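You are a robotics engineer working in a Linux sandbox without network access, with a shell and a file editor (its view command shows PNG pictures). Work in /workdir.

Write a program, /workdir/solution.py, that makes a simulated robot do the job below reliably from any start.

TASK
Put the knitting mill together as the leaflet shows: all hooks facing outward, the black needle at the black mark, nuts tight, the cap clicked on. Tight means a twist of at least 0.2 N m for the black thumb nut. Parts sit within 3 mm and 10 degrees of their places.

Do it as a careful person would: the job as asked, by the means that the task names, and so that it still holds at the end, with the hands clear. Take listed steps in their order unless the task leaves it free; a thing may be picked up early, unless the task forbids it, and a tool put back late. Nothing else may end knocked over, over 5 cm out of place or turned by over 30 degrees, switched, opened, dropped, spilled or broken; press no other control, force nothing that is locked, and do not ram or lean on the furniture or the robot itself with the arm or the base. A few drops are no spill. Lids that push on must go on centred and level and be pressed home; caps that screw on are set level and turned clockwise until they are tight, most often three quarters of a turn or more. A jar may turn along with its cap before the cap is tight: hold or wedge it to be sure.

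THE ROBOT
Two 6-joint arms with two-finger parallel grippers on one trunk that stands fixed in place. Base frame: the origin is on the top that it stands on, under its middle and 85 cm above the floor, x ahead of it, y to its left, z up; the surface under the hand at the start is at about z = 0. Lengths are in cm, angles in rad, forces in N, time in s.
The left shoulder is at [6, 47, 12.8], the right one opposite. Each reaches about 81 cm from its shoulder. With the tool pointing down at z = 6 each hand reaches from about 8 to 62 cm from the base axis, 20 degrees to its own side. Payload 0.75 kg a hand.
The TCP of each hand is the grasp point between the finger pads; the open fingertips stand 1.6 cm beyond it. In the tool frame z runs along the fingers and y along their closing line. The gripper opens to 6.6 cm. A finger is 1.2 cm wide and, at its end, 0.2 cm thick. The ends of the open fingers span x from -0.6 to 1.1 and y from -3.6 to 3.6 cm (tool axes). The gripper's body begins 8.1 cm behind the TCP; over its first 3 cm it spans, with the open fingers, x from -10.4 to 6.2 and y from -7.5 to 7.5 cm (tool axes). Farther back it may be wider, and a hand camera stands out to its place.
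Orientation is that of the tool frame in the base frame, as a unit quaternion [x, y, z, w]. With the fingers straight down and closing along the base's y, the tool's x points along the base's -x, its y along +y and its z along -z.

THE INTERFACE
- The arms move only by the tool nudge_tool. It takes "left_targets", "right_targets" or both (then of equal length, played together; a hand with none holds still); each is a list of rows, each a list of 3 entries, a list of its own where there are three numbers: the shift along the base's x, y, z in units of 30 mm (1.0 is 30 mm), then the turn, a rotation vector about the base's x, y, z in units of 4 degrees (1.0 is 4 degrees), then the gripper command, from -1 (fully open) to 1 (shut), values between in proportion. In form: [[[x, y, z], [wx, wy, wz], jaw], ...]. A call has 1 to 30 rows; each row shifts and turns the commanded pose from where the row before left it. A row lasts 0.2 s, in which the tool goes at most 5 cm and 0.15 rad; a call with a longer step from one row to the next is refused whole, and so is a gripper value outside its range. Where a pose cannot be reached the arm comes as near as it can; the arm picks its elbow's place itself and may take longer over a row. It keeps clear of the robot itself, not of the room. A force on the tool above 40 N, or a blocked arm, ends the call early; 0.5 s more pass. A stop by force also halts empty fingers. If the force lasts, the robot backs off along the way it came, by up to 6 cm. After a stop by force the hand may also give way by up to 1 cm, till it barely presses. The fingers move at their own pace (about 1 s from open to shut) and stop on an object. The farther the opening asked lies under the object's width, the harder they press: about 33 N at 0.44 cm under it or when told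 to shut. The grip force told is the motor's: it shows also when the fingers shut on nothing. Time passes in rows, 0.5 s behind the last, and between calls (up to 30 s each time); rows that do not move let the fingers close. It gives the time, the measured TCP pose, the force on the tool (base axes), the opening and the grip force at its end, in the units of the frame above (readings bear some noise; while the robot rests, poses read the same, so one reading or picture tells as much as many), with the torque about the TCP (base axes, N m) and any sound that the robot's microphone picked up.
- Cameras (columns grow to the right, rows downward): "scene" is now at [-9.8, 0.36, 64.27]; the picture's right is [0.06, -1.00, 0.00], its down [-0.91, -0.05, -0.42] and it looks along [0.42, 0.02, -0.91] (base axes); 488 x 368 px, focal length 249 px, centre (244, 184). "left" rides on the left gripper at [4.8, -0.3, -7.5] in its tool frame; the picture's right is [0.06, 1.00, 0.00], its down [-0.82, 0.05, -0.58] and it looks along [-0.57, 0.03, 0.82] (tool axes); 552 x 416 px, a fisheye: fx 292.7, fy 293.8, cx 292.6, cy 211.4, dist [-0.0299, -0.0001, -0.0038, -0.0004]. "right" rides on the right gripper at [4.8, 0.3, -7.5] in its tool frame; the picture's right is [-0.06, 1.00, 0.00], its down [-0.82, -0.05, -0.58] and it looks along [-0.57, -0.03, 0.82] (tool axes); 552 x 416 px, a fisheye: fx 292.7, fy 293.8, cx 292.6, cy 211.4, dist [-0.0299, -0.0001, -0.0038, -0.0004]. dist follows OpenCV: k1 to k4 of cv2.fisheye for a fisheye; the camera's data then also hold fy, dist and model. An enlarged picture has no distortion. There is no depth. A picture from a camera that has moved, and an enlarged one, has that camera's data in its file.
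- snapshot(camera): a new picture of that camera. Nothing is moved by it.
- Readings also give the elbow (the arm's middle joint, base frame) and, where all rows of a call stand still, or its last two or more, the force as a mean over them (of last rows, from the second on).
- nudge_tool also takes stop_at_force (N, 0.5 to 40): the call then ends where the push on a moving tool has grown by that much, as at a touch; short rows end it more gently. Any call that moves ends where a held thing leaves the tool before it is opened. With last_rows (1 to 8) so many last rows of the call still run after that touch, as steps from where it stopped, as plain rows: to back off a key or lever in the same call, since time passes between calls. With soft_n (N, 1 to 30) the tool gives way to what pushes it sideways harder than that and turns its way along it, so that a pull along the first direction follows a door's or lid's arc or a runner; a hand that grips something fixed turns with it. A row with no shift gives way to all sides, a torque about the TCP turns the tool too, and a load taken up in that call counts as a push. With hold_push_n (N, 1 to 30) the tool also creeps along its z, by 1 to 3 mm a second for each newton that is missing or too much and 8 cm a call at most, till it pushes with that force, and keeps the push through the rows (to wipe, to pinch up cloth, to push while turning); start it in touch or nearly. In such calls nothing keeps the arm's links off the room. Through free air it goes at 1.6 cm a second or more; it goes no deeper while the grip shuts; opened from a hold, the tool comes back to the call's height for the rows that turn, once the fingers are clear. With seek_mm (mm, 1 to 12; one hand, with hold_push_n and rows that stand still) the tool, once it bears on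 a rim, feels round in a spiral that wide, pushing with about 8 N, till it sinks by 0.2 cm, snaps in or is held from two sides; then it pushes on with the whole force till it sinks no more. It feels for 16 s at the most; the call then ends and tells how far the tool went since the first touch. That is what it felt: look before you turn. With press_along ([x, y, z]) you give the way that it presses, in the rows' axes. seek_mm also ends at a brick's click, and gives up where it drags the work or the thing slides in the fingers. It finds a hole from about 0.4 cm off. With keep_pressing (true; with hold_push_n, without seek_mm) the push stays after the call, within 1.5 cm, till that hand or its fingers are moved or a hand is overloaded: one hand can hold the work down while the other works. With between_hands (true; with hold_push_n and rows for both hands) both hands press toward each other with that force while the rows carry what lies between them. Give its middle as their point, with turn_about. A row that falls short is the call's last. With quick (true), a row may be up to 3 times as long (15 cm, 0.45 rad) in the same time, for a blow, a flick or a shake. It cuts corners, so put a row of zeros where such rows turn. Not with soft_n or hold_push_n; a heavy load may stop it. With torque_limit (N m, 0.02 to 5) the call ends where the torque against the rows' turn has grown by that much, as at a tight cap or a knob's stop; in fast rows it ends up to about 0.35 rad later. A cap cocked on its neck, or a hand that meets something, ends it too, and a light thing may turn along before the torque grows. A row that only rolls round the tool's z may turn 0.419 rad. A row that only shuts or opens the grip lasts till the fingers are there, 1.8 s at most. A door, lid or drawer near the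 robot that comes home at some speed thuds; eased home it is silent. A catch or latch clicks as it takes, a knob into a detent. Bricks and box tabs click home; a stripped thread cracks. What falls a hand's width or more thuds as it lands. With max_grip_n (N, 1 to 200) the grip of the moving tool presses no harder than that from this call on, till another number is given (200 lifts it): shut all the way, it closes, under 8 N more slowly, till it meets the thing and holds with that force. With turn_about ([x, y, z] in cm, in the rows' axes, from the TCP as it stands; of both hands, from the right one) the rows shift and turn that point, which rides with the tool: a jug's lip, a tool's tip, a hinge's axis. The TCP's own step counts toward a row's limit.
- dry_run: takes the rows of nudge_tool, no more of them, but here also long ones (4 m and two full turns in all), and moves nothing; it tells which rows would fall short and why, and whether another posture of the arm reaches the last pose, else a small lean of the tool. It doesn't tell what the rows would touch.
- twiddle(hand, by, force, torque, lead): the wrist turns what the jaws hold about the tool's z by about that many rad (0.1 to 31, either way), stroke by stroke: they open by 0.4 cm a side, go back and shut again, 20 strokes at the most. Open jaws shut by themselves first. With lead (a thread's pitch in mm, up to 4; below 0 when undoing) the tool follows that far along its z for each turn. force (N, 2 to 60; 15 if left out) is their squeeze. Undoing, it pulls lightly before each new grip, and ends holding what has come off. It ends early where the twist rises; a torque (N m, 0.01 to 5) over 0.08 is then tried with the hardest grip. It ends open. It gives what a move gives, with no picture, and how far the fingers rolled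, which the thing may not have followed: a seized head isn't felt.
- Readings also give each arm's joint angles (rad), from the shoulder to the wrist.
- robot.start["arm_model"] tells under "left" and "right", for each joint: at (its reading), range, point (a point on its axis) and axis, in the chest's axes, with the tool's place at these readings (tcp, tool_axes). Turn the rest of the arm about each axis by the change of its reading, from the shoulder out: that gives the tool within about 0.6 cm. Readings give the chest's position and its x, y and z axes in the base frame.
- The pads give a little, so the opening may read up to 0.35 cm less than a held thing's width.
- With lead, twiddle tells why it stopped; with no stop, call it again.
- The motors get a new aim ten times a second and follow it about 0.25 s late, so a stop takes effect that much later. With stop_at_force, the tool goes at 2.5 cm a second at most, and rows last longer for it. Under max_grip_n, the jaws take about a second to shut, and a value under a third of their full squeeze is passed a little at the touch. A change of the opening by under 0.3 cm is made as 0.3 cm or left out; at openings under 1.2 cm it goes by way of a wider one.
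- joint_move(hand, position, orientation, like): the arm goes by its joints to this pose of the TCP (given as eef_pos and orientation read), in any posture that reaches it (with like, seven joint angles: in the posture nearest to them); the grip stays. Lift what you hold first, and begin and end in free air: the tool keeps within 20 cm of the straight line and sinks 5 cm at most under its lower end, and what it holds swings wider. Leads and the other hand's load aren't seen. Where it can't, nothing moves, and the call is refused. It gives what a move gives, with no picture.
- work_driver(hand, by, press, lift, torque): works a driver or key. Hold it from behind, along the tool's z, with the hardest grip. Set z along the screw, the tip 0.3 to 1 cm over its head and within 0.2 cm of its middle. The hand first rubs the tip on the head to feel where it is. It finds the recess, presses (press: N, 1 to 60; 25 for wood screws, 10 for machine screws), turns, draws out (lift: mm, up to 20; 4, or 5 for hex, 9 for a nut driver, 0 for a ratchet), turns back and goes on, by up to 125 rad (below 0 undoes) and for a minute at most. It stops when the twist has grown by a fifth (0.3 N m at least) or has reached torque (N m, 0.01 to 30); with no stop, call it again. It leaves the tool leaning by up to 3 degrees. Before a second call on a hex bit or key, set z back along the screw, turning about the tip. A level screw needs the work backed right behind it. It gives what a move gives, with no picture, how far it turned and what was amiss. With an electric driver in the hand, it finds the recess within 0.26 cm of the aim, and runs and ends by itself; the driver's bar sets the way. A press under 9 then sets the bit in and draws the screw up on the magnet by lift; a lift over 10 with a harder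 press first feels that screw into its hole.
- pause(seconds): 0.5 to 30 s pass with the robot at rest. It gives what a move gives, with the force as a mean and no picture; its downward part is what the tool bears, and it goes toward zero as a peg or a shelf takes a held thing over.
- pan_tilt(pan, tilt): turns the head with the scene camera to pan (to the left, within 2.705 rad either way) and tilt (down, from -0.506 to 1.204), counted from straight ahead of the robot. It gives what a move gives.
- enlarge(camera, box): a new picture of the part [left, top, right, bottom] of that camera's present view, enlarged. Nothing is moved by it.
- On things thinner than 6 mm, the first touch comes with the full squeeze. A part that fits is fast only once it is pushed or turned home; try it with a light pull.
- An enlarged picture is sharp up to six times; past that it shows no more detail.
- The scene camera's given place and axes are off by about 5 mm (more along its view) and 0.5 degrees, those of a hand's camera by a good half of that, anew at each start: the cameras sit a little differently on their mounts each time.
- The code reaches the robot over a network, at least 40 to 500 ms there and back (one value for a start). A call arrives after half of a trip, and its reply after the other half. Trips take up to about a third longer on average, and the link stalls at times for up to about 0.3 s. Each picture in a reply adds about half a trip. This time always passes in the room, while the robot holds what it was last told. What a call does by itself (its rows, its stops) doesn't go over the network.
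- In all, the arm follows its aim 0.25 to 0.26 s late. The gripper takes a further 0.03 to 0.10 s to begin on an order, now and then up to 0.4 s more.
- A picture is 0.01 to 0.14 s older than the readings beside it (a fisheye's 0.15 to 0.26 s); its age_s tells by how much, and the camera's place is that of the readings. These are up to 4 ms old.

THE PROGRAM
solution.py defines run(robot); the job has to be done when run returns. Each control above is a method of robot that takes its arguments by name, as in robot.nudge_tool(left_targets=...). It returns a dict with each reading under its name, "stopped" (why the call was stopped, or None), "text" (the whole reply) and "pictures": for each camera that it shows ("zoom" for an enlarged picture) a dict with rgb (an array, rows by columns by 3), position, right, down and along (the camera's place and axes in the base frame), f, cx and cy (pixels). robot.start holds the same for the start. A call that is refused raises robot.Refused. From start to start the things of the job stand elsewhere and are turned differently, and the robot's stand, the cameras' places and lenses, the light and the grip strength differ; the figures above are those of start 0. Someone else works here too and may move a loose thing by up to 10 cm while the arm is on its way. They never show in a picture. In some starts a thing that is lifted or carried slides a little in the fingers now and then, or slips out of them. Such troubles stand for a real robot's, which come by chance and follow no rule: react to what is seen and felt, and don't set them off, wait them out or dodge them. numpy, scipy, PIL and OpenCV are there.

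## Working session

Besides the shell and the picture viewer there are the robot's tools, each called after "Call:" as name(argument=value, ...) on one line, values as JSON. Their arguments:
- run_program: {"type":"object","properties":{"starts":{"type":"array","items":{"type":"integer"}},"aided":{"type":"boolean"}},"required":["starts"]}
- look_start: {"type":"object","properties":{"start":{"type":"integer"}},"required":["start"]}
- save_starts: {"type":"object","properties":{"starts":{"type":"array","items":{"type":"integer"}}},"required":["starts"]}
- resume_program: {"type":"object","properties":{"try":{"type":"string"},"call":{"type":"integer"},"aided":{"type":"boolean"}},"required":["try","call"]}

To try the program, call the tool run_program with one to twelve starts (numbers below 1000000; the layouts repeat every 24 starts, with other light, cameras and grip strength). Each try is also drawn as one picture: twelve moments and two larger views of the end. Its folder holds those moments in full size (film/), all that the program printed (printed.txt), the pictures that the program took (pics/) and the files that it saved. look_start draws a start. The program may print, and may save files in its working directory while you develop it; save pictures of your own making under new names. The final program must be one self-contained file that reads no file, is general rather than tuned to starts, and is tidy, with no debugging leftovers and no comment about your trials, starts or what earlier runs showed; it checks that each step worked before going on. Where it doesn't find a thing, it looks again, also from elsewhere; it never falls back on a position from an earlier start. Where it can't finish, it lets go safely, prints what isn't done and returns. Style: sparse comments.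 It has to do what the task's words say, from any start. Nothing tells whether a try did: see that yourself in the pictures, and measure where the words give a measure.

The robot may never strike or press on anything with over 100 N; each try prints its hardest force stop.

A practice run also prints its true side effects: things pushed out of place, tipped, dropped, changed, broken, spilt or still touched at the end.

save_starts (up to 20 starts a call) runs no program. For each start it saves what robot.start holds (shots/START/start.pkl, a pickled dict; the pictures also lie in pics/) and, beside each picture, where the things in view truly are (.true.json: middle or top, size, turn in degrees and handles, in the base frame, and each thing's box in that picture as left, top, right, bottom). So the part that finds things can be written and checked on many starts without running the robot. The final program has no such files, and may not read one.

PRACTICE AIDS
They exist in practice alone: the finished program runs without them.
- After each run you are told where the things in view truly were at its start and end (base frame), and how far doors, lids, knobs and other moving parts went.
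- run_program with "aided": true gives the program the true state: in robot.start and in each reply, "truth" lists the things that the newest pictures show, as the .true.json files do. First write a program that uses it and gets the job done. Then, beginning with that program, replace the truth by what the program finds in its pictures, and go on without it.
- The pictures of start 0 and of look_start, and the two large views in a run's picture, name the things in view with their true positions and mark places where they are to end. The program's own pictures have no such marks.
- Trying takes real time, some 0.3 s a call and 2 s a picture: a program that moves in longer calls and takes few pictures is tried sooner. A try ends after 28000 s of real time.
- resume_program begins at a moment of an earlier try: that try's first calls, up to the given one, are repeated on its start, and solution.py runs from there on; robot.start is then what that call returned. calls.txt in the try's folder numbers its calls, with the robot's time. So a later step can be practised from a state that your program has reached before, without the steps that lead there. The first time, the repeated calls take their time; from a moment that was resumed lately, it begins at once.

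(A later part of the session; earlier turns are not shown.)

```bash
cd /workdir && cat src/a_geom.py src/b_vision.py
```

```text
"""Assembles the knitting mill. Lengths are in cm, poses are 4 x 4 matrices."""
import contextlib
import functools
import itertools
import re

import cv2
import numpy as np
from scipy import ndimage
from scipy.optimize import least_squares
from scipy.spatial import ConvexHull
from scipy.spatial.transform import Rotation

X, Y, Z = np.eye(3)
DEG = np.pi / 180
DOWN = np.diag([-1.0, 1.0, -1.0])


class Trouble(Exception):
    pass


def unit(v):
    return v / (np.linalg.norm(v, axis=-1, keepdims=True) + 1e-12)


def norm(v):
    return float(np.linalg.norm(v))


def wrap(a, period=2 * np.pi):
    return (a + period / 2) % period - period / 2


def rot(w):
    a = norm(w)
    if a < 1e-12:
        return np.eye(3)
    x, y, z = np.asarray(w) / a
    k = np.array([[0, -z, y], [z, 0, -x], [-y, x, 0]])
    return np.eye(3) + np.sin(a) * k + (1 - np.cos(a)) * k @ k


def rotvec(R):
    return Rotation.from_matrix(R).as_rotvec()


def pose(p=(0, 0, 0), R=None):
    T = np.eye(4)
    T[:3, 3] = p
    if R is not None:
        T[:3, :3] = R
    return T


def inv(T):
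    return pose(-T[:3, :3].T @ T[:3, 3], T[:3, :3].T)


def put(T, P):
    return np.asarray(P, float) @ T[:3, :3].T + T[:3, 3]


def spin(a):
    return pose(R=rot(Z * a))


def heading(v):
    return float(np.arctan2(v[1], v[0]))


def radial(a):
    return np.stack([np.cos(a), np.sin(a), 0 * a], -1)


def gap(A, B):
    """Shift and turn, in the outer axes, that lead from pose A to pose B."""
    return np.r_[B[:3, 3] - A[:3, 3], rotvec(B[:3, :3] @ A[:3, :3].T)]


def moved(T, d):
    d = np.r_[d, np.zeros(6 - len(d))]
    return pose(T[:3, 3] + d[:3], rot(d[3:]) @ T[:3, :3])


def raised(T, dz):
    return moved(T, Z * dz)


def at_height(T, z):
    return raised(T, z - T[2, 3])


def level(T):
    return pose([*T[:2, 3], 0], rot(Z * heading(T[:3, 0])))


def tilt(T):
    return float(np.arccos(np.clip(T[2, 2], -1, 1)))


def hand_pose(p, yaw=0.0, lean=0.0):
    """A hand over p, its camera behind it as seen along yaw, its fingers leaning ahead (degrees)."""
    return pose(p, rot(Z * yaw * DEG) @ rot(-Y * lean * DEG) @ DOWN)


# ---------------------------------------------------------------- vision

# hue and its tolerance in degrees, the saturations where the colour begins and is sure, their change with hue
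HUES = {"pink": (343, 22, 0.09, 0.15, 0), "red": (0, 14, 0.45, 0.62, 0), "orange": (22, 12, 0.5, 0.62, 0.02),
        "yellow": (48, 17, 0.37, 0.52, -0.02), "green": (108, 34, 0.17, 0.27, 0), "teal": (173, 19, 0.23, 0.36, 0),
        "wood": (32, 12, 0.15, 0.24, 0)}
GREY = np.array([0.93, 1.0, 1.065])  # the board's colour, to which each camera is balanced
BLOOM = 0.4  # pixels by which the brighter side spreads over an edge, per unit of contrast


def ramp(v, low, high):
    return np.clip((v - low) / (high - low), 0, 1)


def likeness(colour, rgb, around=0.62):
    """How much each pixel looks like the colour, from 0 to 1, amid things as bright as around."""
    h, s, v = np.moveaxis(cv2.cvtColor(rgb.astype(np.float32), cv2.COLOR_RGB2HSV), -1, 0)
    if colour == "white":
        return ramp(v, 0.4, 0.65) * ramp(s, 0.3, 0.16)
    if colour == "black":
        return ramp(v / around, 0.8, 0.56) * ramp(s * v, 0.16, 0.08)
    if colour == "blue":
        return ramp(abs(h - 205), 34, 22) * ramp((rgb[..., 1] - rgb[..., 0]) / (v + 0.03), 0.09, 0.125) * ramp(v, 0.08, 0.18)
    hue, width, faint, sure, slope = HUES[colour]
    off = wrap(h - hue, 360)
    s = s - slope * off * (ramp(v, 0.95, 0.82) if colour == "orange" else 1)  # overexposed orange turns yellowish
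    return ramp(abs(off), 1.3 * width, 0.8 * width) * ramp(s, faint, sure) * ramp(v, 0.08, 0.18)


class View:
    def __init__(self, picture, gain=1.0):
        self.rgb = np.minimum(np.asarray(picture["rgb"]) / 255 * gain, 1).astype(np.float32)
        axes = np.array([picture["right"], picture["down"], picture["along"]], float).T
        self.T = pose(picture["position"], Rotation.from_matrix(axes).as_matrix())
        self.f = np.array([picture["f"], picture.get("fy", picture["f"])], float)
        self.c = np.array([picture["cx"], picture["cy"]], float) - 0.5
        self.dist = picture["dist"] if picture.get("model") == "fisheye" else None
        self.size = np.array(self.rgb.shape[1::-1])
        self.hands = []

    def stretch(self, angle):
        return 1 + sum(k * angle ** (2 * i + 2) for i, k in enumerate(self.dist))

    def project(self, P):
        Q = put(inv(self.T), P)
        if self.dist is None:
            return Q[..., :2] / np.maximum(Q[..., 2:], 1e-3) * self.f + self.c
        angle = np.minimum(np.arccos(np.clip(unit(Q)[..., 2:], -1, 1)), 1.5)
        return unit(Q[..., :2]) * angle * self.stretch(angle) * self.f + self.c

    def rays(self, uv):
        m = (np.asarray(uv, float) - self.c) / self.f
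        if self.dist is None:
            d = np.concatenate([m, np.ones_like(m[..., :1])], -1)
        else:
            angle = r = np.linalg.norm(m, axis=-1, keepdims=True)
            for _ in range(6):
                angle = r / self.stretch(angle)
            d = np.concatenate([unit(m) * np.sin(angle), np.cos(angle)], -1)
        return unit(d @ self.T[:3, :3].T)

    def on_plane(self, uv, z):
        d = self.rays(uv)
        return self.T[:3, 3] + d * (z - self.T[2, 3]) / np.minimum(d[..., 2:], -1e-3)

    def shows(self, uv, margin=3):
        inside = ((uv > margin) & (uv < self.size - 1 - margin)).all(-1)
        if self.dist is not None:
            inside &= np.linalg.norm((uv - self.c) / self.f, axis=-1) < 0.93
        return inside

    def box(self, P, zoom):
        """The part of the picture that holds the points, for an enlargement by zoom at most."""
        uv = self.project(np.atleast_2d(P))
        half = np.clip(0.6 * np.ptp(uv, axis=0).max() + 6, self.size / zoom / 2, self.size / 2)
        middle = np.clip((uv.min(0) + uv.max(0)) / 2, half, self.size - half)
        return np.r_[middle - half, middle + half].round().astype(int).tolist()

    def clear(self, P, things):
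        """Which points are in the picture and not hidden."""
        rays = P - self.T[:3, 3]
        depth = cast(self.hands + things, self.T[:3, 3], unit(rays))[0]
        return self.shows(self.project(P)) & (depth > np.linalg.norm(rays, axis=1) - 0.1)

    def scale(self, P):
        """Pixels to the cm at a point."""
        return self.f[0] / norm(P - self.T[:3, 3])

    def mask(self, colour):
        rgb = cv2.GaussianBlur(self.rgb, (0, 0), 0.7)
        if colour == "white":
            return ramp(rgb.min(2) / np.percentile(rgb.min(2), 99.5), 0.74, 0.88) * likeness(colour, rgb)
        if colour != "black":
            return likeness(colour, rgb)
        grey = ramp(np.ptp(rgb, axis=2) / (rgb.max(2) + 0.02), 0.36, 0.26) * (rgb.min(2) < 0.8)
        reach = 2.5 * self.f[0] / self.T[2, 3]
        weight = grey * rgb.max(2) ** 2 + 1e-3
        around = ndimage.uniform_filter(weight * rgb.max(2), 2 * reach) / ndimage.uniform_filter(weight, 2 * reach)
        return likeness(colour, rgb, np.maximum(around, 0.3))

    def sample(self, uv):
        uv = uv.astype(np.float32)
        return cv2.remap(self.rgb, uv[..., 0], uv[..., 1], cv2.INTER_CUBIC,
                         borderMode=cv2.BORDER_REPLICATE).clip(0, 1)


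class Solid:
    """A convex body less some convex holes, with points strewn along its edges."""

    def __init__(self, corners, colour, holes=(), step=0.15, traced=True):
        self.corners = corners = np.asarray(corners, float)
        self.colour, self.holes, self.traced = colour, holes, traced
        hull = ConvexHull(corners)
        self.planes = np.unique(hull.equations.round(5), axis=0)
        self.middle = (corners.min(0) + corners.max(0)) / 2
        self.radius = np.linalg.norm(corners - self.middle, axis=1).max()
        rows = []
        for i, others in enumerate(hull.neighbors):
            for k, j in enumerate(others):
                n, m = hull.equations[i, :3], hull.equations[j, :3]
                if j > i and n @ m < 0.9999:
                    a, b = corners[np.delete(hull.simplices[i], k)]
                    count = max(1, round(norm(b - a) / step))
                    rows += [(a + (b - a) * (t + 0.5) / count, (b - a) / count, n, m)
                             for t in range(count)]
        self.edges = np.array(rows)
        rims = [h.edges[abs(self.depth(h.edges[:, 0])) < 2e-3] for h in holes if h.traced]
        self.rims = np.concatenate(rims) if rims else self.edges[:0]

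    def depth(self, P):
        return -(P @ self.planes[:, :3].T + self.planes[:, 3]).max(-1)

    def inset(self, P):
        """How far points lie within the outline, seen from above."""
        sides = self.planes[abs(self.planes[:, 2]) < 0.01]
        return -(P @ sides[:, :3].T + sides[:, 3]).max(-1)

    def span(self, eye, rays):
        slope = rays @ self.planes[:, :3].T
        slope[abs(slope) < 1e-9] = 1e-9
        t = -(self.planes[:, :3] @ eye + self.planes[:, 3]) / slope
        return np.where(slope < 0, t, -1e9).max(1), np.where(slope > 0, t, 1e9).min(1)

    def hit(self, eye, rays):
        enter, leave = self.span(eye, rays)
        colours = np.full(len(rays), self.colour, object)
        for hole in self.holes:
            a, b = hole.span(eye, rays)
            through = (a < enter + 0.01) & (b > enter) & (b > a)
            enter = np.where(through, b, enter)
            colours[through] = hole.colour
        return np.where((enter < leave - 0.01) & (enter > 0), enter, np.inf), colours

    def outline(self, eye, creases=False):
        to_eye = eye - self.edges[:, 0]
        front = (self.edges[:, 2:] * to_eye[:, None]).sum(-1) > 0
        sharp = creases & front[:, 0] & ((self.edges[:, 2] * self.edges[:, 3]).sum(1) < 0.8)
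        return np.concatenate([self.edges[sharp | (front[:, 0] != front[:, 1])], self.rims])[:, :2]


def cast(things, eye, rays):
    """Distance and colour of what each ray meets first among (solids, pose) pairs."""
    depth = np.full(len(rays), np.inf)
    colours = np.full(len(rays), "", object)
    for solids, T in things:
        e, d = put(inv(T), eye), rays @ T[:3, :3]
        for solid in solids:
            v = solid.middle - e
            near = np.flatnonzero(v @ v - (d @ v) ** 2 < solid.radius ** 2)
            if len(near):
                t, c = solid.hit(e, d[near])
                first = t < depth[near]
                depth[near[first]], colours[near[first]] = t[first], c[first]
    return depth, colours


def contour(view, shape, T, others):
    """Outline points of the shape that the view should show, with the colours beside them."""
    eye = view.T[:3, 3]
    parts = [(s.outline(put(inv(T), eye)), s.colour) for s in shape if s.traced]
    edges = np.concatenate([e for e, _ in parts])
    own = np.concatenate([np.full(len(e), c, object) for e, c in parts])
    P, run = put(T, edges[:, 0]), edges[:, 1] @ T[:3, :3].T
    uv = view.project(P)
    length = np.linalg.norm(view.project(P + run) - uv, axis=1)
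    keep = view.shows(uv) & (np.diff(np.floor(np.cumsum(length) / 2.5), prepend=0) > 0)
    local, P, run, own = edges[keep, 0], P[keep], run[keep], own[keep]
    distance = np.linalg.norm(P - eye, axis=1)
    ray = unit(P - eye)
    side = unit(np.cross(ray, run)) * 1.3 / view.f[0]
    depth, colours = cast([(shape, T)] + list(others), eye,
                          unit(np.concatenate([ray, ray + side, ray - side])))
    (_, plus, minus), depth = colours.reshape(3, -1), depth.reshape(3, -1)
    keep = (depth[0] > distance - 0.12) & ((plus == own) != (minus == own))
    keep &= np.where(plus == own, depth[2], depth[1]) > distance - 0.5
    side[plus == own] *= -1
    uv = view.project(P)
    tangent = unit(view.project(P + 0.1 * run) - uv)
    normal = tangent[:, ::-1] * [1, -1]
    normal *= np.sign(((view.project(P + side * distance[:, None]) - uv) * normal).sum(1))[:, None]
    beyond = np.where(plus == own, minus, plus)
    return local[keep], uv[keep], normal[keep], own[keep], beyond[keep]


def find_edges(view, uv, normal, own, beyond, reach):
    """The best colour edge along each normal: its offset in pixels, weight and contrast."""
    steps = np.arange(-reach - 2.5, reach + 2.6, 0.5)
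    line = uv[:, None] + normal[:, None] * steps[:, None]
    aside = normal[:, None, ::-1] * [1, -1]
    rgb = sum(view.sample(line + k * aside) for k in (-0.8, 0, 0.8)) / 3
    slope = np.linalg.norm(ndimage.gaussian_filter1d(rgb, 1.3, 1, order=1), axis=2)
    like = np.zeros(slope.shape)
    for colour in set(own):
        like[own == colour] = likeness(colour, rgb[own == colour], rgb[own == colour].max((1, 2))[:, None] + 0.01)
    dark = beyond == "hole"
    light = rgb[dark].mean(2)
    like[dark] = ramp(light / (light.max(1, keepdims=True) + 1e-3), 0.45, 0.9)
    behind = np.zeros(slope.shape)
    for colour in set(beyond) & set(HUES):
        rows = (beyond == colour) & np.isin(own, ("blue", "black"))
        if rows.any():
            behind[rows] = -likeness(colour, rgb[rows])
    cool = ramp((rgb[..., 2] - rgb[..., 0]) / (rgb.max(2) + 0.03), 0, 0.16) * ((own == "blue") & (beyond != ""))[:, None]
    fall = np.max([np.maximum(a[:, 1:-9] - a[:, 9:-1], a[:, 3:-7] - a[:, 7:-3]) for a in (like, behind, cool)], 0)
    left, mid, right = slope[:, 4:-6], slope[:, 5:-5], slope[:, 6:-4]
    weight = ramp(fall, 0.1, 0.5) * ramp(mid, 0.008, 0.03) * ((mid >= left) & (mid > right))
    best = (weight * np.sqrt(mid) * np.exp(-(steps[5:-5] / reach) ** 2)).argmax(1)
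    light = np.log(rgb.mean(2) + 0.05)
    a, b, c, w, contrast = (v[np.arange(len(uv)), best]
                            for v in (left, mid, right, weight, light[:, 1:-9] - light[:, 9:-1]))
    return steps[5:-5][best] + 0.25 * (a - c) / np.minimum(a - 2 * b + c, -1e-6), w, contrast


def align(view, shape, T, others, reach=0.3):
    """The level shift that lays a shape's edges on the strongest in a view, and how far it stands out."""
    edges = np.concatenate([s.outline(put(inv(T), view.T[:3, 3]), True) for s in shape])
    P, run = put(T, edges[:, 0]), edges[:, 1] @ T[:3, :3].T
    clear = view.clear(P, [(shape, T)] + others)
    if clear.mean() < 0.25:
        return np.zeros(3), 0.0
    P, run, width = P[clear], run[clear], 0.025 * view.scale(P[0])
    normal = unit(view.project(P + 0.1 * run) - view.project(P))[:, ::-1] * [width, -width]
    steps = np.arange(-reach, reach + 0.01, 0.02)
    shifts = np.array([(x, y, 0) for x in steps for y in steps])
    uv = view.project(P + shifts[:, None])
    light = np.log(cv2.GaussianBlur(view.rgb, (0, 0), width) + 0.1)
    a, b = (cv2.remap(light, *np.moveaxis(np.float32(uv + k * normal), -1, 0), cv2.INTER_LINEAR) for k in (1, -1))
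    score = np.sqrt(np.linalg.norm(a - b, axis=2)).mean(1)
    best = (score * np.exp(-(shifts ** 2).sum(1) / (1.4 * reach) ** 2)).argmax()
    return shifts[best], float(score[best] / np.median(score))


def spread(shift, turn, axes=None, pivot=(0, 0, 0)):
    """Information matrix of a pose known to these cm and degrees along the axes, at a point off its origin."""
    sigma = np.r_[np.ones(3) * shift, np.ones(3) * turn * DEG]
    B = np.kron(np.eye(2), np.eye(3) if axes is None else axes[:3, :3])
    lever = np.eye(6)
    lever[:3, 3:] = np.cross(np.eye(3), pivot).T
    return lever.T @ B @ np.diag(sigma ** -2.0) @ B.T @ lever


class Fit:
    """The pose that lays a shape's outline on the edges in some views."""

    def __init__(self, views, shape, guess, prior, others=(), reaches=(7, 4, 2.5, 2), start=None):
        self.T = guess if start is None else start
        self.info, self.share, self.count, self.bloom = np.zeros((6, 6)), 0.0, 0.0, BLOOM
        for reach in reaches:
            found = []
            for view in views:
                local, uv, normal, own, beyond = contour(view, shape, self.T, view.hands + list(others))
                if len(uv):
                    offset, weight, contrast = find_edges(view, uv, normal, own, beyond, reach)
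                    found.append((view, local, uv + normal * offset[:, None], normal, weight, contrast))
            if not found:
                return
            self.settle(found, guess, prior, reach)
        self.found = found

    def settle(self, found, guess, prior, reach):
        weight, contrast = (np.concatenate([f[k] for f in found]) for k in (4, 5))
        for scale in np.maximum(reach * np.array([1.0, 0.6, 0.4, 0.3]), 0.7):
            J, miss = [], []
            for view, local, target, normal, _, _ in found:
                P = put(self.T, local)
                uv = view.project(P)
                g = np.stack([((view.project(P + 1e-3 * e) - uv) * normal).sum(1) for e in (X, Y, Z)], 1)
                J.append(1e3 * np.c_[g, np.cross(P - self.T[:3, 3], g)])
                miss.append(((target - uv) * normal).sum(1))
            J, miss = np.c_[np.concatenate(J), contrast], np.concatenate(miss) - self.bloom * contrast
            w = weight / (1 + (miss / scale) ** 2) ** 2
            trust = w / (0.6 + 0.12 * reach) ** 2
            H = J.T @ (J * trust[:, None])
            H[6, 6] += 25
            self.info = H[:6, :6] - np.outer(H[6, :6], H[6, :6]) / H[6, 6]
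            H[:6, :6] += prior
            pull = J.T @ (miss * trust) + np.r_[prior @ gap(self.T, guess), 25 * (BLOOM - self.bloom)]
            step = np.linalg.solve(H, pull)
            self.T, self.bloom = moved(self.T, step[:6]), self.bloom + step[6]
        self.count = float(w.sum())
        self.share = self.count / len(w)
```

```bash
cd /workdir && cat src/c_kit.py src/d_arm.py
```

```text
# ---------------------------------------------------------------- the kit's shapes

def prism(outline, low, high):
    return np.array([[x, y, z] for z in (low, high) for x, y in outline])


def box(x, y, z):
    return np.array([[a, b, c] for a in x for b in y for c in z], float)


def disc(radius, low, high, sides=32, at=(0, 0)):
    return prism(radius * radial(np.arange(sides) * 2 * np.pi / sides)[:, :2] + at, low, high)


def rounded(x, y, radius):
    a = np.linspace(0, np.pi / 2, 6)
    return [(cx + sx * radius * (np.cos(t) - 1), cy + sy * radius * (np.sin(t) - 1))
            for cx, sx in zip(x, (-1, 1)) for cy, sy in zip(y, (-1, 1)) for t in a]


def hole(corners, colour="hole", traced=True, step=0.15):
    return Solid(corners, colour, step=step, traced=traced)


@functools.lru_cache(64)
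def fingers(width):
    wedge = np.r_[box((-0.12, 0.88), (-0.02, 0.15), [1.5]), box((-1.9, 1.9), (0.49, 2.33), [-3.5])]
    root = np.r_[box((-1.9, 2.0), (0.49, 3.6), [-3.5]), box((-2.9, 3.7), (0.8, 4.0), [-6.3])]
    return [Solid((corners + Y * width / 2) * [1, side, 1], "black", step=step, traced=corners is wedge)
            for corners, step in ((wedge, 0.12), (root, 9)) for side in (-1, 1)]


OPEN = 6.6
PALM = [Solid(box((-10.4, 6.2), (-7.5, 7.5), (-13, -8.1)), "black", step=9, traced=False),
        Solid(box((2.5, 7.0), (-2.5, 2.5), (-8.1, -7.0)), "black", step=9, traced=False)]


def station(radius, degrees, z):
    return pose(radius * radial(degrees * DEG) + z * Z, rot(Z * degrees * DEG))


BOARD, DECK, TOP = 0.9, 2.25, 7.1
SLOTS = [station(4.8, 30 * k, TOP) for k in range(12)]
MARKED = 6
MARK = box((-5.6, -5.4), (-0.15, 0.15), [TOP])
STUDS = [station(9.8, -60, 6.1), station(9.8, 120, 6.1)]
SHAFT = station(9.28, 230, 7.6)
SOCKET = station(8.8, 35, 4.5)
FRAME = pose([1.75, 9.93, 2.9])
MILL = [
    Solid(disc(5.78, DECK, TOP, 48), "white", step=0.2, holes=[
        hole(disc(3.7, DECK, TOP, 48), "white"),
        *(hole(put(T, box((-0.45, 0.45), (-0.35, 0.35), (-3, 0))), traced=k != MARKED, step=0.1)
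          for k, T in enumerate(SLOTS))]),
    Solid(prism(rounded((-8.71, 8.71), (-12.13, 12.13), 1.96), 1.0, DECK), "pink", step=0.2),
    Solid(put(SOCKET, disc(1.18, -2.3, 0)), "pink", [hole(put(SOCKET, box((-0.55, 0.55), (-0.55, 0.55), (-2, 0))))]),
    *(Solid(put(T, disc(0.28, -3.8, -0.1, 8)), "steel", traced=False) for T in (*STUDS, SHAFT)),
    *(Solid(box(x, (-0.35, 0.35), (TOP - 0.5, TOP + 0.02)), "black", traced=False) for x in ((-5.85, -5.3), (-4.3, -3.68))),
]
DRUM_TOP = np.concatenate([disc(radius, TOP, TOP, 48)[:48] for radius in (3.7, 4.2, 4.7, 5.2)])
STUD_END = [Solid(np.r_[disc(0.3, -0.9, -0.08, 24), disc(0.22, -0.08, 0, 24)], "steel", step=0.04)]
SHAFT_END = [Solid(np.r_[disc(0.4, -1, -0.15, 24), disc(0.25, -0.15, 0, 24)], "steel", step=0.04)]
FRAME_BARS = [Solid(box((-1.35, 1.35), (-1.95, 1.95), (-0.65, 0)), "pink", step=0.1,
                    holes=[hole(box((-1.1, 1.1), (-1.7, 1.7), (-0.65, 0)), step=0.1)])]
SOCKET_TOP = [Solid(disc(1.18, -1, 0), "pink", [hole(box((-0.55, 0.55), (-0.55, 0.55), (-2, 0)), step=0.04)])]


def needle(colour):
    profiles = ([(-0.4, 0.3), (0.4, 0.3), (0.4, 5), (0, 5.6), (-0.4, 5.6)],
                [(-0.4, 5.6), (0, 5.6), (0, 6.62), (-0.4, 6.62)],
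                [(-0.4, 6.62), (0.9, 6.62), (0.6, 7.1), (-0.1, 7.1)],
                [(0.55, 6.62), (0.9, 6.62), (0.9, 5.93), (0.7, 5.93)])
    pieces = [prism(p, -0.3, 0.3)[:, [0, 2, 1]] for p in profiles]
    pieces[0] = np.r_[pieces[0], box((-0.25, 0.25), (-0.15, 0.15), [0])]
    return [Solid(corners, colour, step=0.06) for corners in pieces]


def ring(colour, outer, height):
    return Solid(disc(outer, 0, height, 48), colour, [hole(disc(5.9, 0, height, 48), colour)])


LUG = [(6.5, -1.27), (10.27, -1.27), (11.1, -0.54), (11.1, 0.54), (10.27, 1.27), (6.5, 1.27)]
GEAR_RING = [ring("yellow", 6.88, 1.4)]
CLAMP_RING = [ring("teal", 6.9, 1)] + [
    Solid(prism(LUG, 0, 1) * [s, 1, 1], "teal", [hole(disc(0.39, 0, 1, 16, (9.8 * s, 0)), step=0.06)]) for s in (-1, 1)]
NUT = [Solid(disc(1.34, 0.45, 1.5, 12), "black", [hole(disc(0.34, 0.5, 1.5, 16), step=0.05)], step=0.06),
       Solid(disc(0.6, 0, 0.45, 8), "black", traced=False)]
BLUE_NEEDLE, BLACK_NEEDLE = needle("blue"), needle("black")
RACK_HOLES = np.arange(-9, 9.1, 3.6)
RACK = [Solid(box((-1.3, 1.3), (-10.4, 10.4), (0, 2)), "wood", step=0.1,
              holes=[hole(box((-0.45, 0.45), (y - 0.35, y + 0.35), (0.1, 2)), step=0.1) for y in RACK_HOLES])]
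BLOCK = [Solid(box((-1.3, 1.3), (-1.3, 1.3), (0, 2)), "wood", step=0.1)]
WHEEL = [Solid(np.r_[disc(2.7, 3.47, 4.37), disc(2.62, 4.37, 4.45)], "white",
               [hole(disc(0.46, 3.47, 4.45, 16), step=0.06)], step=0.1),
         Solid(disc(2.15, 0, 1.3), "white", step=0.1), Solid(disc(0.9, 1.3, 3.47, 12), "white", traced=False),
         Solid(np.r_[disc(0.55, 4.45, 6.37, 16, (2.1, 0)), disc(0.38, 6.37, 6.57, 16, (2.1, 0))], "pink", step=0.08)]
CAP = [Solid(np.r_[disc(0.85, 0, 1.2, 24), disc(0.5, 1.2, 1.5, 24)], "red", step=0.05)]
COUNTER = [Solid(box((-1.6, 1.6), (-1, 1), (0, 2.2)), "orange", step=0.08),
           Solid(box((-1.15, 1.15), (-0.6, 0.6), (2.1, 2.21)), "label", traced=False)]
GUIDE = [Solid(corners, "green", step=0.07) for corners in (
    np.r_[box((-0.5, 0.5), (-0.5, 0.5), (0.3, 8.5)), box((-0.35, 0.35), (-0.35, 0.35), [0])],
    box((0.5, 2.07), (-0.45, 0.45), (7.7, 8.5)), disc(0.63, 7.7, 8.5, 24, (2.07, 0)))]


class Grasp:
    """The hand's pose in a part's frame: the pads meet at centre, and the fingertips go deep beyond it.

    A grasp with play meets the faces askew, so that the part may stay that much wider in it.
    """

    def __init__(self, centre, width, yaw, deep, pitch=0, spare=1.4, pad=0.38, cost=0.0, play=0.0):
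        self.centre, self.width, self.play = np.array(centre, float), width, play
        self.opening = min(OPEN, width + play + spare)
        self.T = hand_pose(centre, yaw, pitch) @ pose([-pad, 0, deep - 1.5])
        self.cost = cost + 0.5 * (1.4 - spare)


class Part:
    """A kind of loose part: its looks, the turn after which it is the same, how it may lie and be held."""

    def __init__(self, name, shape, colours, period, grasps, lying=()):
        self.name, self.shape, self.colours, self.period, self.grasps = name, shape, colours.split(), period, grasps
        self.corners = np.concatenate([s.corners for s in shape])
        self.middle = (self.corners.min(0) + self.corners.max(0)) / 2
        self.radius = np.linalg.norm(self.corners - self.middle, axis=1).max()
        self.turns = [spin(a * DEG) for a in range(0, 360, period or 20)]
        rolls = [pose(R=rot(w * 90 * DEG)) for w in (0 * Z, *lying)]
        self.rests = [raised(T, BOARD - put(T, self.corners)[:, 2].min()) for T in rolls]

    def yaws(self, T):
        """The degrees of turn about the upright within which the part at that pose looks different."""
        return self.period if abs(T[2, 2]) > 0.9 else 360


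def side_grasps(heights, width, thickness):
    """Grasps across a lying bar, leaning so that it can be stood up afterwards."""
    return [Grasp((0, 0, z), width, yaw, (thickness / 2 - short - 0.5 * np.sin(lean * DEG)) / np.cos(lean * DEG),
                  side * (90 - lean), spare, cost=0.1 * i + 0.02 * abs(lean - 40) + 6 * (short - 0.08))
            for i, z in enumerate(heights) for yaw in (90, -90) for side in (1, -1)
            for lean in (0, 20, 30, 40, 50) for spare, short in ((1.4, 0.08), (0.8, 0.08), (0.8, 0.3))]


NEEDLE_GRASPS = [Grasp((0.08, 0, 5.9), 0.6, 180, 0.6), Grasp((-0.1, 0, 5.9), 0.6, 0, 0.6, cost=1.5),
                 *side_grasps((4.4,), 0.8, 0.7)]
YELLOW = Part("yellow gear ring", GEAR_RING, "yellow", 0, [Grasp((6.45, 0, 1.05), 1.05, yaw, 0.3) for yaw in (90, -90)])
TEAL = Part("teal clamp ring", CLAMP_RING, "teal", 180,
            [Grasp((8, 0, 0.55), 2.54, 180, 0.35), Grasp((8.2, 0, 0.55), 2.54, 0, 0.35, cost=1.5)])
THUMB_NUT = Part("black thumb nut", NUT, "black", 30,
                 [Grasp((0, 0, 1.0), 2.65, 15, 0.55, spare=spare, pad=0) for spare in (1.4, 0.8)])
BLACK = Part("black needle", BLACK_NEEDLE, "black", 360, NEEDLE_GRASPS, (X, -X))
BLUE = Part("blue needle", BLUE_NEEDLE, "blue", 360, NEEDLE_GRASPS, (X, -X))
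CRANK = Part("white crank wheel", WHEEL, "white pink", 360,
             [Grasp((0, 0, 3.92), 5.4, yaw, 0.4, pad=0.3, cost=0.3 * (1 - np.cos(yaw * DEG)) * (abs(yaw) > 120))
              for yaw in range(-180, 180, 15)])
RED = Part("red cap", CAP, "red", 0,
           [Grasp((0, 0, 0.7), 1.7, 90, 0.4, pitch, spare, 0.3, cost=1.5 * (pitch != 0))
            for pitch in (0, -40, 40, -50, 50, -90, 90) for spare in (1.4, 0.8)], (X, -X))
PRESS = Grasp((0, 0, 1.5), 0, 0, 0).T  # the shut fingertips on the cap
ORANGE = Part("orange row counter", COUNTER, "orange", 180,
              [Grasp((0, 0, 1.55), width, yaw, 0.45, pitch, cost=0.02 * abs(pitch) + 0.1 * width)
               for yaw, width in ((0, 2.0), (90, 3.2)) for pitch in range(-45, 46, 15)]
              + [Grasp((0, 0, 1.55), width, yaw + side * skew, 0.45, -30, cost=2 + 0.05 * skew, play=0.03 * skew)
                 for yaw, width, skew in ((0, 2.0, 15), (0, 2.0, 30), (90, 3.2, 15)) for side in (1, -1)])
GREEN = Part("green yarn guide", GUIDE, "green", 360,
             [Grasp((0, 0, 7.4), 1.0, yaw, 0.6, pitch, cost=0.02 * abs(pitch) + 0.5 * (yaw == 180))
              for yaw, pitch in ((0, 0), (0, 15), (0, -12), (180, 15), (180, 30))]
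             + side_grasps((4.8, 5.6, 4.0), 1.0, 1.0), (X, -X))


class Seat:
    """Where a part ends, in the mill's frame.

    The part first touches at entry above that and is let go at release. The hand's
    camera sees the landmark, a (shape, pose) pair, with the part held at lookout above the entry.
    """

    def __init__(self, part, T, entry, release=0.0, landmark=None, lookout=1.3, cost=0.0):
        self.part, self.T, self.entry, self.release, self.cost = part, T, entry, release, cost
        self.landmark, self.lookout = landmark, lookout


SEATS = [
    Seat(YELLOW, pose([0, 0, DECK]), TOP - DECK, TOP - DECK - 0.6),
    Seat(TEAL, station(0, 120, 3.9), TOP - 3.9),
    *(Seat(THUMB_NUT, at_height(T, 4.9), 1.15, 0.55, (STUD_END, T), 4.2) for T in STUDS),
    Seat(BLACK, at_height(SLOTS[MARKED], 4.6), 2.5, lookout=5.0),
    *(Seat(BLUE, at_height(T, 4.6), 2.5, lookout=3.3) for T in SLOTS[MARKED + 1:] + SLOTS[:MARKED]),
    Seat(CRANK, pose(at_height(SHAFT, DECK)[:3, 3], rot(-Z * 90 * DEG)), 7.6 - DECK),
    Seat(RED, at_height(SHAFT, 6.7), 0.9, 0.3, (SHAFT_END, SHAFT), 3.2),
    Seat(ORANGE, at_height(FRAME, DECK) @ spin(90 * DEG), 2.9 - DECK, 0.0, (FRAME_BARS, FRAME), 3.5),
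    Seat(GREEN, at_height(SOCKET, 2.5) @ spin(np.pi), 2.0, 0.0, (SOCKET_TOP, SOCKET), 3.5),
]


# ---------------------------------------------------------------- the arms

FRICTION = np.array([2.5, 14, 4, 3, 3.5, 3]) * 1e-3  # rad by which a moving joint trails its command
GIVE = np.array([1, 4, 1, 0, 0, 0]) * 1e-3  # rad by which it trails for each N m
USUAL_LOAD = np.array([0, 5, 3, 0, 0, 0])


class Arm:
    """One arm, moved in true poses.

    It learns two things as it works: how far the joints, the shoulder and the
    camera truly lie from their readings, and how far the joints trail their commands.
    """

    def __init__(self, robot, side, sounds):
        self.robot, self.side, self.sounds = robot, side, sounds
        start = robot.start
        model = start["arm_model"][side]
        chest = np.subtract(start[side + "_eef_pos"], model["tcp"])
        self.joints = [i for i, axis in enumerate(model["axis"]) if any(axis)]
        self.axes = unit(np.array(model["axis"])[self.joints])
        self.points = np.array(model["point"])[self.joints] + chest
        self.zero = np.array(model["at"])[self.joints]
        self.limits = np.array(model["range"])[self.joints] + [0.04, -0.04]
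        self.limits[[2, 4], 0] = 0.42, 0.25  # clear of the stretched elbow and the straight wrist
        self.tip = pose(model["tcp"] + chest, Rotation.from_matrix(np.transpose(model["tool_axes"])).as_matrix())
        self.sign, self.spin = np.sign(self.points[0, 1]), np.sign(self.axes[5] @ self.tip[:3, 2])
        self.note(start)
        self.whole, self.gain = View(start["pictures"][side]), np.ones(3)
        self.lens = inv(self.tip) @ self.whole.T
        self.jaw = OPEN
        # joint offsets, give under load, shoulder's place, camera's shift and turn
        self.errors = np.zeros(21)
        self.error_prior = np.diag(np.r_[np.full(6, 3 * DEG), np.array([1, 1, 2, 8, 4, 1]) * 1e-3,
                                         0.8, 0.8, 0.25, np.full(3, 0.3), np.full(3, 0.4 * DEG)] ** -2.0)
        self.sightings = []
        # command's offset, sag under load, friction, friction under load, local rest
        self.lag = np.r_[np.zeros(12), FRICTION, np.zeros(12)]
        self.lag_cov = np.diag(np.r_[np.zeros(6), np.array([0, 1.5, 3, 6, 6, 0]) * 1e-3, FRICTION / 2,
                                     np.array([0, 1.5, 1.5, 0, 0, 0]) * 1e-3, np.full(6, 3e-3)] ** 2)
        self.anchor()

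    def note(self, reply):
        """Takes the joint angles that agree best with all of the rounded readings."""
        self.reply, self.width = reply, reply[self.side + "_grip_width"]
        self.sounds += re.findall("snap|pop", str(reply.get("heard")))
        told = pose(reply[self.side + "_eef_pos"], Rotation.from_quat(reply[self.side + "_orientation"]).as_matrix())
        q = (np.array(reply[self.side + "_joint angles"])[self.joints] / DEG).round(1) * DEG
        T, J, _ = self.chain(q)
        info = spread(0.015, 0.05)
        self.q = q + np.linalg.solve(J.T @ info @ J + np.eye(6) / (0.03 * DEG) ** 2, J.T @ info @ gap(T, told))

    def anchor(self, doubt=1.0):
        """Starts the record of the command anew, after a call that has moved it on its own."""
        self.command, self.aim = self.chain(self.q)[0], self.q
        self.lag[:6] = self.lag_cov[:6] = self.lag_cov[:, :6] = 0
        self.lag_cov[:6, :6] = np.linalg.inv(spread(0.6 * doubt, 0.7 * doubt))
        LAGLOG.append((self.side, "anchor", self.q, self.reply["text"][-300:]))  #D

    def chain(self, q):
        """The tool's pose, its Jacobian and a rough gravity torque at each joint."""
        T, axes, points = np.eye(4), [], []
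        for axis, point, angle in zip(self.axes, self.points, q - self.zero):
            axes.append(T[:3, :3] @ axis)
            points.append(put(T, point))
            R = rot(axis * angle)
            T = T @ pose(point - R @ point, R)
        T, axes, points = T @ self.tip, np.array(axes), np.array(points)
        mass = np.array([0, 0, 0.7, 0.6, 0.3, 0.8])
        lever = np.array([mass[j:] @ (points[j:] - points[j]) for j in range(6)])
        load = (np.cross(lever, -0.1 * Z) * axes).sum(1)
        return T, np.r_[np.cross(axes, T[:3, 3] - points).T, axes.T], load

    def solve(self, T, q):
        for _ in range(40):
            now, J, _ = self.chain(q)
            step = np.linalg.lstsq(J, gap(now, T), rcond=None)[0]
            q = q + step / max(1, abs(step).max() / 0.4)
            if abs(step).max() < 1e-4:
                return q
        return None

    def bent(self, q):
        return q + self.errors[:6] + self.errors[6:12] * (self.chain(q)[2] - USUAL_LOAD)

    def true(self, q=None):
        return moved(self.chain(self.bent(self.q if q is None else q))[0], self.errors[12:15])

    def mount(self):
        return moved(self.lens, self.errors[15:])

    def angles(self, T, near=None):
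        """The readings at which the tool truly is at T, or None if that is out of reach."""
        if near is None:
            across = T[:2, 3] - self.points[0, :2]
            waist = heading(across) * self.axes[0, 2]
            near = np.array([waist, 0, 1.5, 0, 1.6, 0])
            turned = self.chain(near)[0]
            near[5] = heading(turned[:3, :3].T @ T[:3, 0]) * (self.chain(near)[1][3:, 5] @ turned[:3, 2])
        goal = self.solve(moved(T, -self.errors[12:15]), near)
        if goal is None:
            return None
        q = 2 * goal - self.bent(goal)
        q = wrap(q + goal - self.bent(q))
        return q if (q > self.limits[:, 0]).all() and (q < self.limits[:, 1]).all() else None

    def reaches(self, *poses):
        return all(self.angles(T) is not None for T in poses)

    def aloft(self, T, z):
        """The pose at that height, leaning outward as far as the wrist needs it to."""
        T = at_height(T, z)
        axis = unit(np.cross(T[:3, 3] - self.points[0], Z))
        for lean in range(0, 50, 5):
            leaning = moved(T, np.r_[0, 0, 0, axis * lean * DEG])
            if self.reaches(leaning):
                return leaning
        return None

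    def meets_robot(self, *targets):
        """Whether the robot itself is in the way to the last target, or within 1 cm of it."""
        qs, inward = self.path(targets, 3), unit((self.points[0] - targets[-1][:3, 3]) * [1, 1, 0])
        qs = [qs[i] for i in np.linspace(0, len(qs) - 1, 16).round().astype(int)[1:]]
        poses = [self.command] + [self.chain(q + self.trail(q, np.zeros(6)) @ self.lag)[0] for q in qs]
        rows = [self.row(gap(a, b)) for a, b in zip(poses, poses[1:])] + [self.row(np.r_[inward, 0, 0, 0])]
        return "fall short" in self.robot.dry_run(**{self.side + "_targets": rows})["text"]

    def trail(self, q, way):
        T, J, load = self.chain(q)
        offset = np.linalg.inv(J)
        return np.c_[offset[:, :3], offset[:, 3:] @ T[:3, :3], np.diag(load), np.diag(way),
                     np.diag(way * (abs(load) - 5)), np.eye(6)]

    def path(self, targets, speed):
        qs, T0 = [self.q], self.true()
        for T1 in targets:
            q0, q1 = qs[-1], self.angles(T1)
            if q1 is None:
                raise Trouble(f"the {self.side} hand cannot reach {T1[:3, 3].round(1)}")
            turn = abs(q1 - q0)
            count = int(max(norm(gap(T0, T1)[:3]) / speed, (turn[5] + turn[0]) / 0.1 if turn[5] > 0.3 else 0,
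                            norm(gap(T0, T1)[3:]) / 0.1, turn[:5].max() / 0.13)) + 1
            for s in np.arange(1, count + 1) / count:
                blend = q0 + s * (q1 - q0)
                T = pose(T0[:3, 3] + s * (T1[:3, 3] - T0[:3, 3]), self.true(blend)[:3, :3])
                q = self.angles(T, blend)
                qs.append(blend if q is None else q)
            T0 = T1
        return qs

    def row(self, d=np.zeros(6)):
        return [(d[:3] / 3).tolist(), (d[3:] / (4 * DEG)).tolist(), float(np.clip(1 - 2 * self.jaw / OPEN, -1, 1))]

    def send(self, rows, **options):
        for i in range(0, len(rows), 30):
            try:
                self.note(self.robot.nudge_tool(**{self.side + "_targets": rows[i:i + 30]}, **options))
            except self.robot.Refused as refusal:
                self.anchor()
                raise Trouble(f"a move was refused: {refusal}") from refusal
            self.reply.get("heard") and say("   HEARD", self.reply["heard"])  #D
            if self.reply["stopped"] or "as far as" in self.reply["text"]:
                self.anchor(0.3 if "now the measured" in self.reply["text"] else 1)
                return False
        return True

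    def go(self, *targets, speed=3.0, free=True, still=1, push=0.0):
        """Moves along straight lines, pushing down with push N; tells whether the call ran through."""
        qs = self.path(targets, speed)
        centre = self.trail(self.q, np.zeros(6)) @ self.lag
        band = self.trail(self.q, np.ones(6)) @ self.lag - centre
        way = np.clip((self.aim - self.q - centre) / np.maximum(band, 1e-3), -1, 1)
        rows, edge, driven = [], self.q, np.zeros(6, bool)
        for q in qs[1:]:
            going = abs(q - edge) > 5e-4
            way, edge, driven = np.where(going, np.sign(q - edge), way), np.where(going, q, edge), driven | going
            self.aim = q + self.trail(q, way) @ self.lag - GIVE * self.chain(q)[1][2] * push / 100
            T = self.chain(self.aim)[0]
            d = gap(self.command, T)
            parts = int(max(norm(d[:3]) / 4.9, norm(d[3:]) / 0.148)) + 1
            rows += [self.row(d / parts)] * parts
            self.command = T
        before = self.q
        LAGLOG.append((self.side, self.q, qs, self.aim, way, driven, free))  #D
        if not self.send(rows + [self.row()] * still):
            return False
        LAGLOG[-1] += (self.q,)  #D
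        if free:
            self.learn_lag(self.trail(self.q, way)[driven], (self.aim - self.q)[driven], norm(self.q[:5] - before[:5]))
        return True

    def fly(self, *targets):
        if not self.go(*targets, still=3):
            raise Trouble(f"the {self.side} arm was stopped on its way: {self.reply['stopped']}")

    def learn_lag(self, H, seen, travel):
        self.lag_cov[24:, 24:] += np.eye(6) * (0.5e-3 ** 2 + 4e-3 ** 2 * min(travel, 1))
        gain = self.lag_cov @ H.T @ np.linalg.inv(H @ self.lag_cov @ H.T + np.eye(len(H)) * 1.6e-3 ** 2)
        self.lag = self.lag + gain @ (seen - H @ self.lag)
        self.lag_cov = self.lag_cov - gain @ H @ self.lag_cov

    def sink(self, T, start, within, points=((0, 0, 1.2),), tries=5):
        """Comes down to T from start above it, correcting until the tool's points are in line."""
        for height in [start] + [0.0] * tries:
            sunk = min(0.0, self.true()[2, 3] - 0.05 - T[2, 3] - height)
            if not self.go(raised(T, height + max(sunk, -0.2 - height)), speed=1.0, still=2):
                raise Trouble(f"the {self.side} hand met something on its way down")
            miss = put(self.true(), points) - put(T, points)
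            say("    sink", height, (miss * 10).round(1).tolist(), rel(T, self.true())[3:])  #D
            if height == 0 and np.linalg.norm(miss[:, :2], axis=1).max() < within and abs(miss[:, 2].mean()) < 0.25:
                return True
        return False

    def ease(self):
        """Takes the command back to where friction alone holds the arm."""
        self.aim = self.q + self.trail(self.q, np.zeros(6)) @ self.lag
        T = self.chain(self.aim)[0]
        d, self.command = gap(self.command, T), T
        self.send([self.row(d / 2)] * 2)

    def roll(self, angle, step=0.4, still=0, **options):
        """Turns the last joint alone, clockwise as seen from the wrist; tells whether the call ran through."""
        count = int(abs(angle) / step) + 1
        axis = self.command[:3, :3] @ rot(-self.lag[3:6]) @ Z
        d = np.r_[0, 0, 0, axis * angle / count]
        self.command = moved(self.command, d * count)
        self.aim = self.aim + np.eye(6)[5] * angle * self.spin
        return self.send([self.row(d)] * count + [self.row()] * still, **options)

    def grip(self, width, force=None):
        self.jaw = width
        self.send([self.row()], **({} if force is None else {"max_grip_n": force}))
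        return self.width

    def look(self, around=None, zoom=4.0):
        """A picture from the hand's camera, enlarged about some points if they leave room for that."""
        self.whole.T = self.true() @ self.mount()
        box = None if around is None else self.whole.box(around, zoom)
        if box is None or box[2] - box[0] > 0.75 * self.whole.size[0]:
            view = View(self.robot.snapshot(camera=self.side)["pictures"][self.side], self.gain)
        else:
            view = View(self.robot.enlarge(camera=self.side, box=box)["pictures"]["zoom"], self.gain)
        view.q, view.fingers = self.q, fingers(self.width)
        return self.place(view)

    def place(self, view):
        view.tool = self.true(view.q)
        view.T = view.tool @ self.mount()
        view.hands = [(view.fingers, view.tool)]
        return view

    def see_fingers(self, *views):
        """Learns from the fingers' outline where the camera sits on the hand."""
        view = views[0]
        for v in views:
            v.hands = []
        fit = Fit(views, view.fingers, view.tool, spread(0.4, 0.4), reaches=(24, 16, 9, 5, 3, 2))
        if fit.share > 0.35:
            turn = np.kron(np.eye(2), view.tool[:3, :3])
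            cov = np.linalg.inv(turn.T @ fit.info @ turn + spread(5, 20)) + np.linalg.inv(spread(0.03, 0.2))
            self.sightings.append((None, inv(view.T) @ fit.T, np.linalg.inv(cov), np.eye(4)))
            self.refit()
        for v in views:
            self.place(v)
        return fit

    def calibrate(self, view, fit, mill):
        """Takes in where a picture showed the mill."""
        lever = np.eye(6)
        lever[:3, 3:] = np.cross(np.eye(3), fit.T[:3, 3] - view.T[:3, 3]).T
        cov = np.linalg.inv(fit.info + spread(5, 20)) + lever @ np.linalg.inv(spread(0.02, 0.06)) @ lever.T
        self.sightings.append((view.q, inv(view.T) @ fit.T, np.linalg.inv(cov), mill))
        self.refit()
        self.place(view)

    def refit(self):
        for _ in range(3):
            H, pull = self.error_prior.copy(), -self.error_prior @ self.errors
            for q, seen, info, place in self.sightings:
                tool, J = np.eye(4), np.zeros((6, 15))
                if q is not None:
                    tool, joints = self.true(q), self.chain(self.bent(q))[1]
                eye = tool @ self.mount()
                there, R = eye @ seen, tool[:3, :3]
                if q is not None:
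                    joints[:3] += np.cross(joints[3:].T, there[:3, 3] - tool[:3, 3]).T
                    J = np.c_[joints, joints * (self.chain(q)[2] - USUAL_LOAD), np.eye(6, 3)]
                J = np.c_[J, np.r_[R, 0 * R], np.r_[np.cross(R.T, there[:3, 3] - eye[:3, 3]).T, R]]
                miss = gap(there, place)
                info = info / (1 + miss @ info @ miss / 30)
                H, pull = H + J.T @ info @ J, pull + J.T @ info @ miss
            self.errors = self.errors + np.linalg.solve(H, pull)
```

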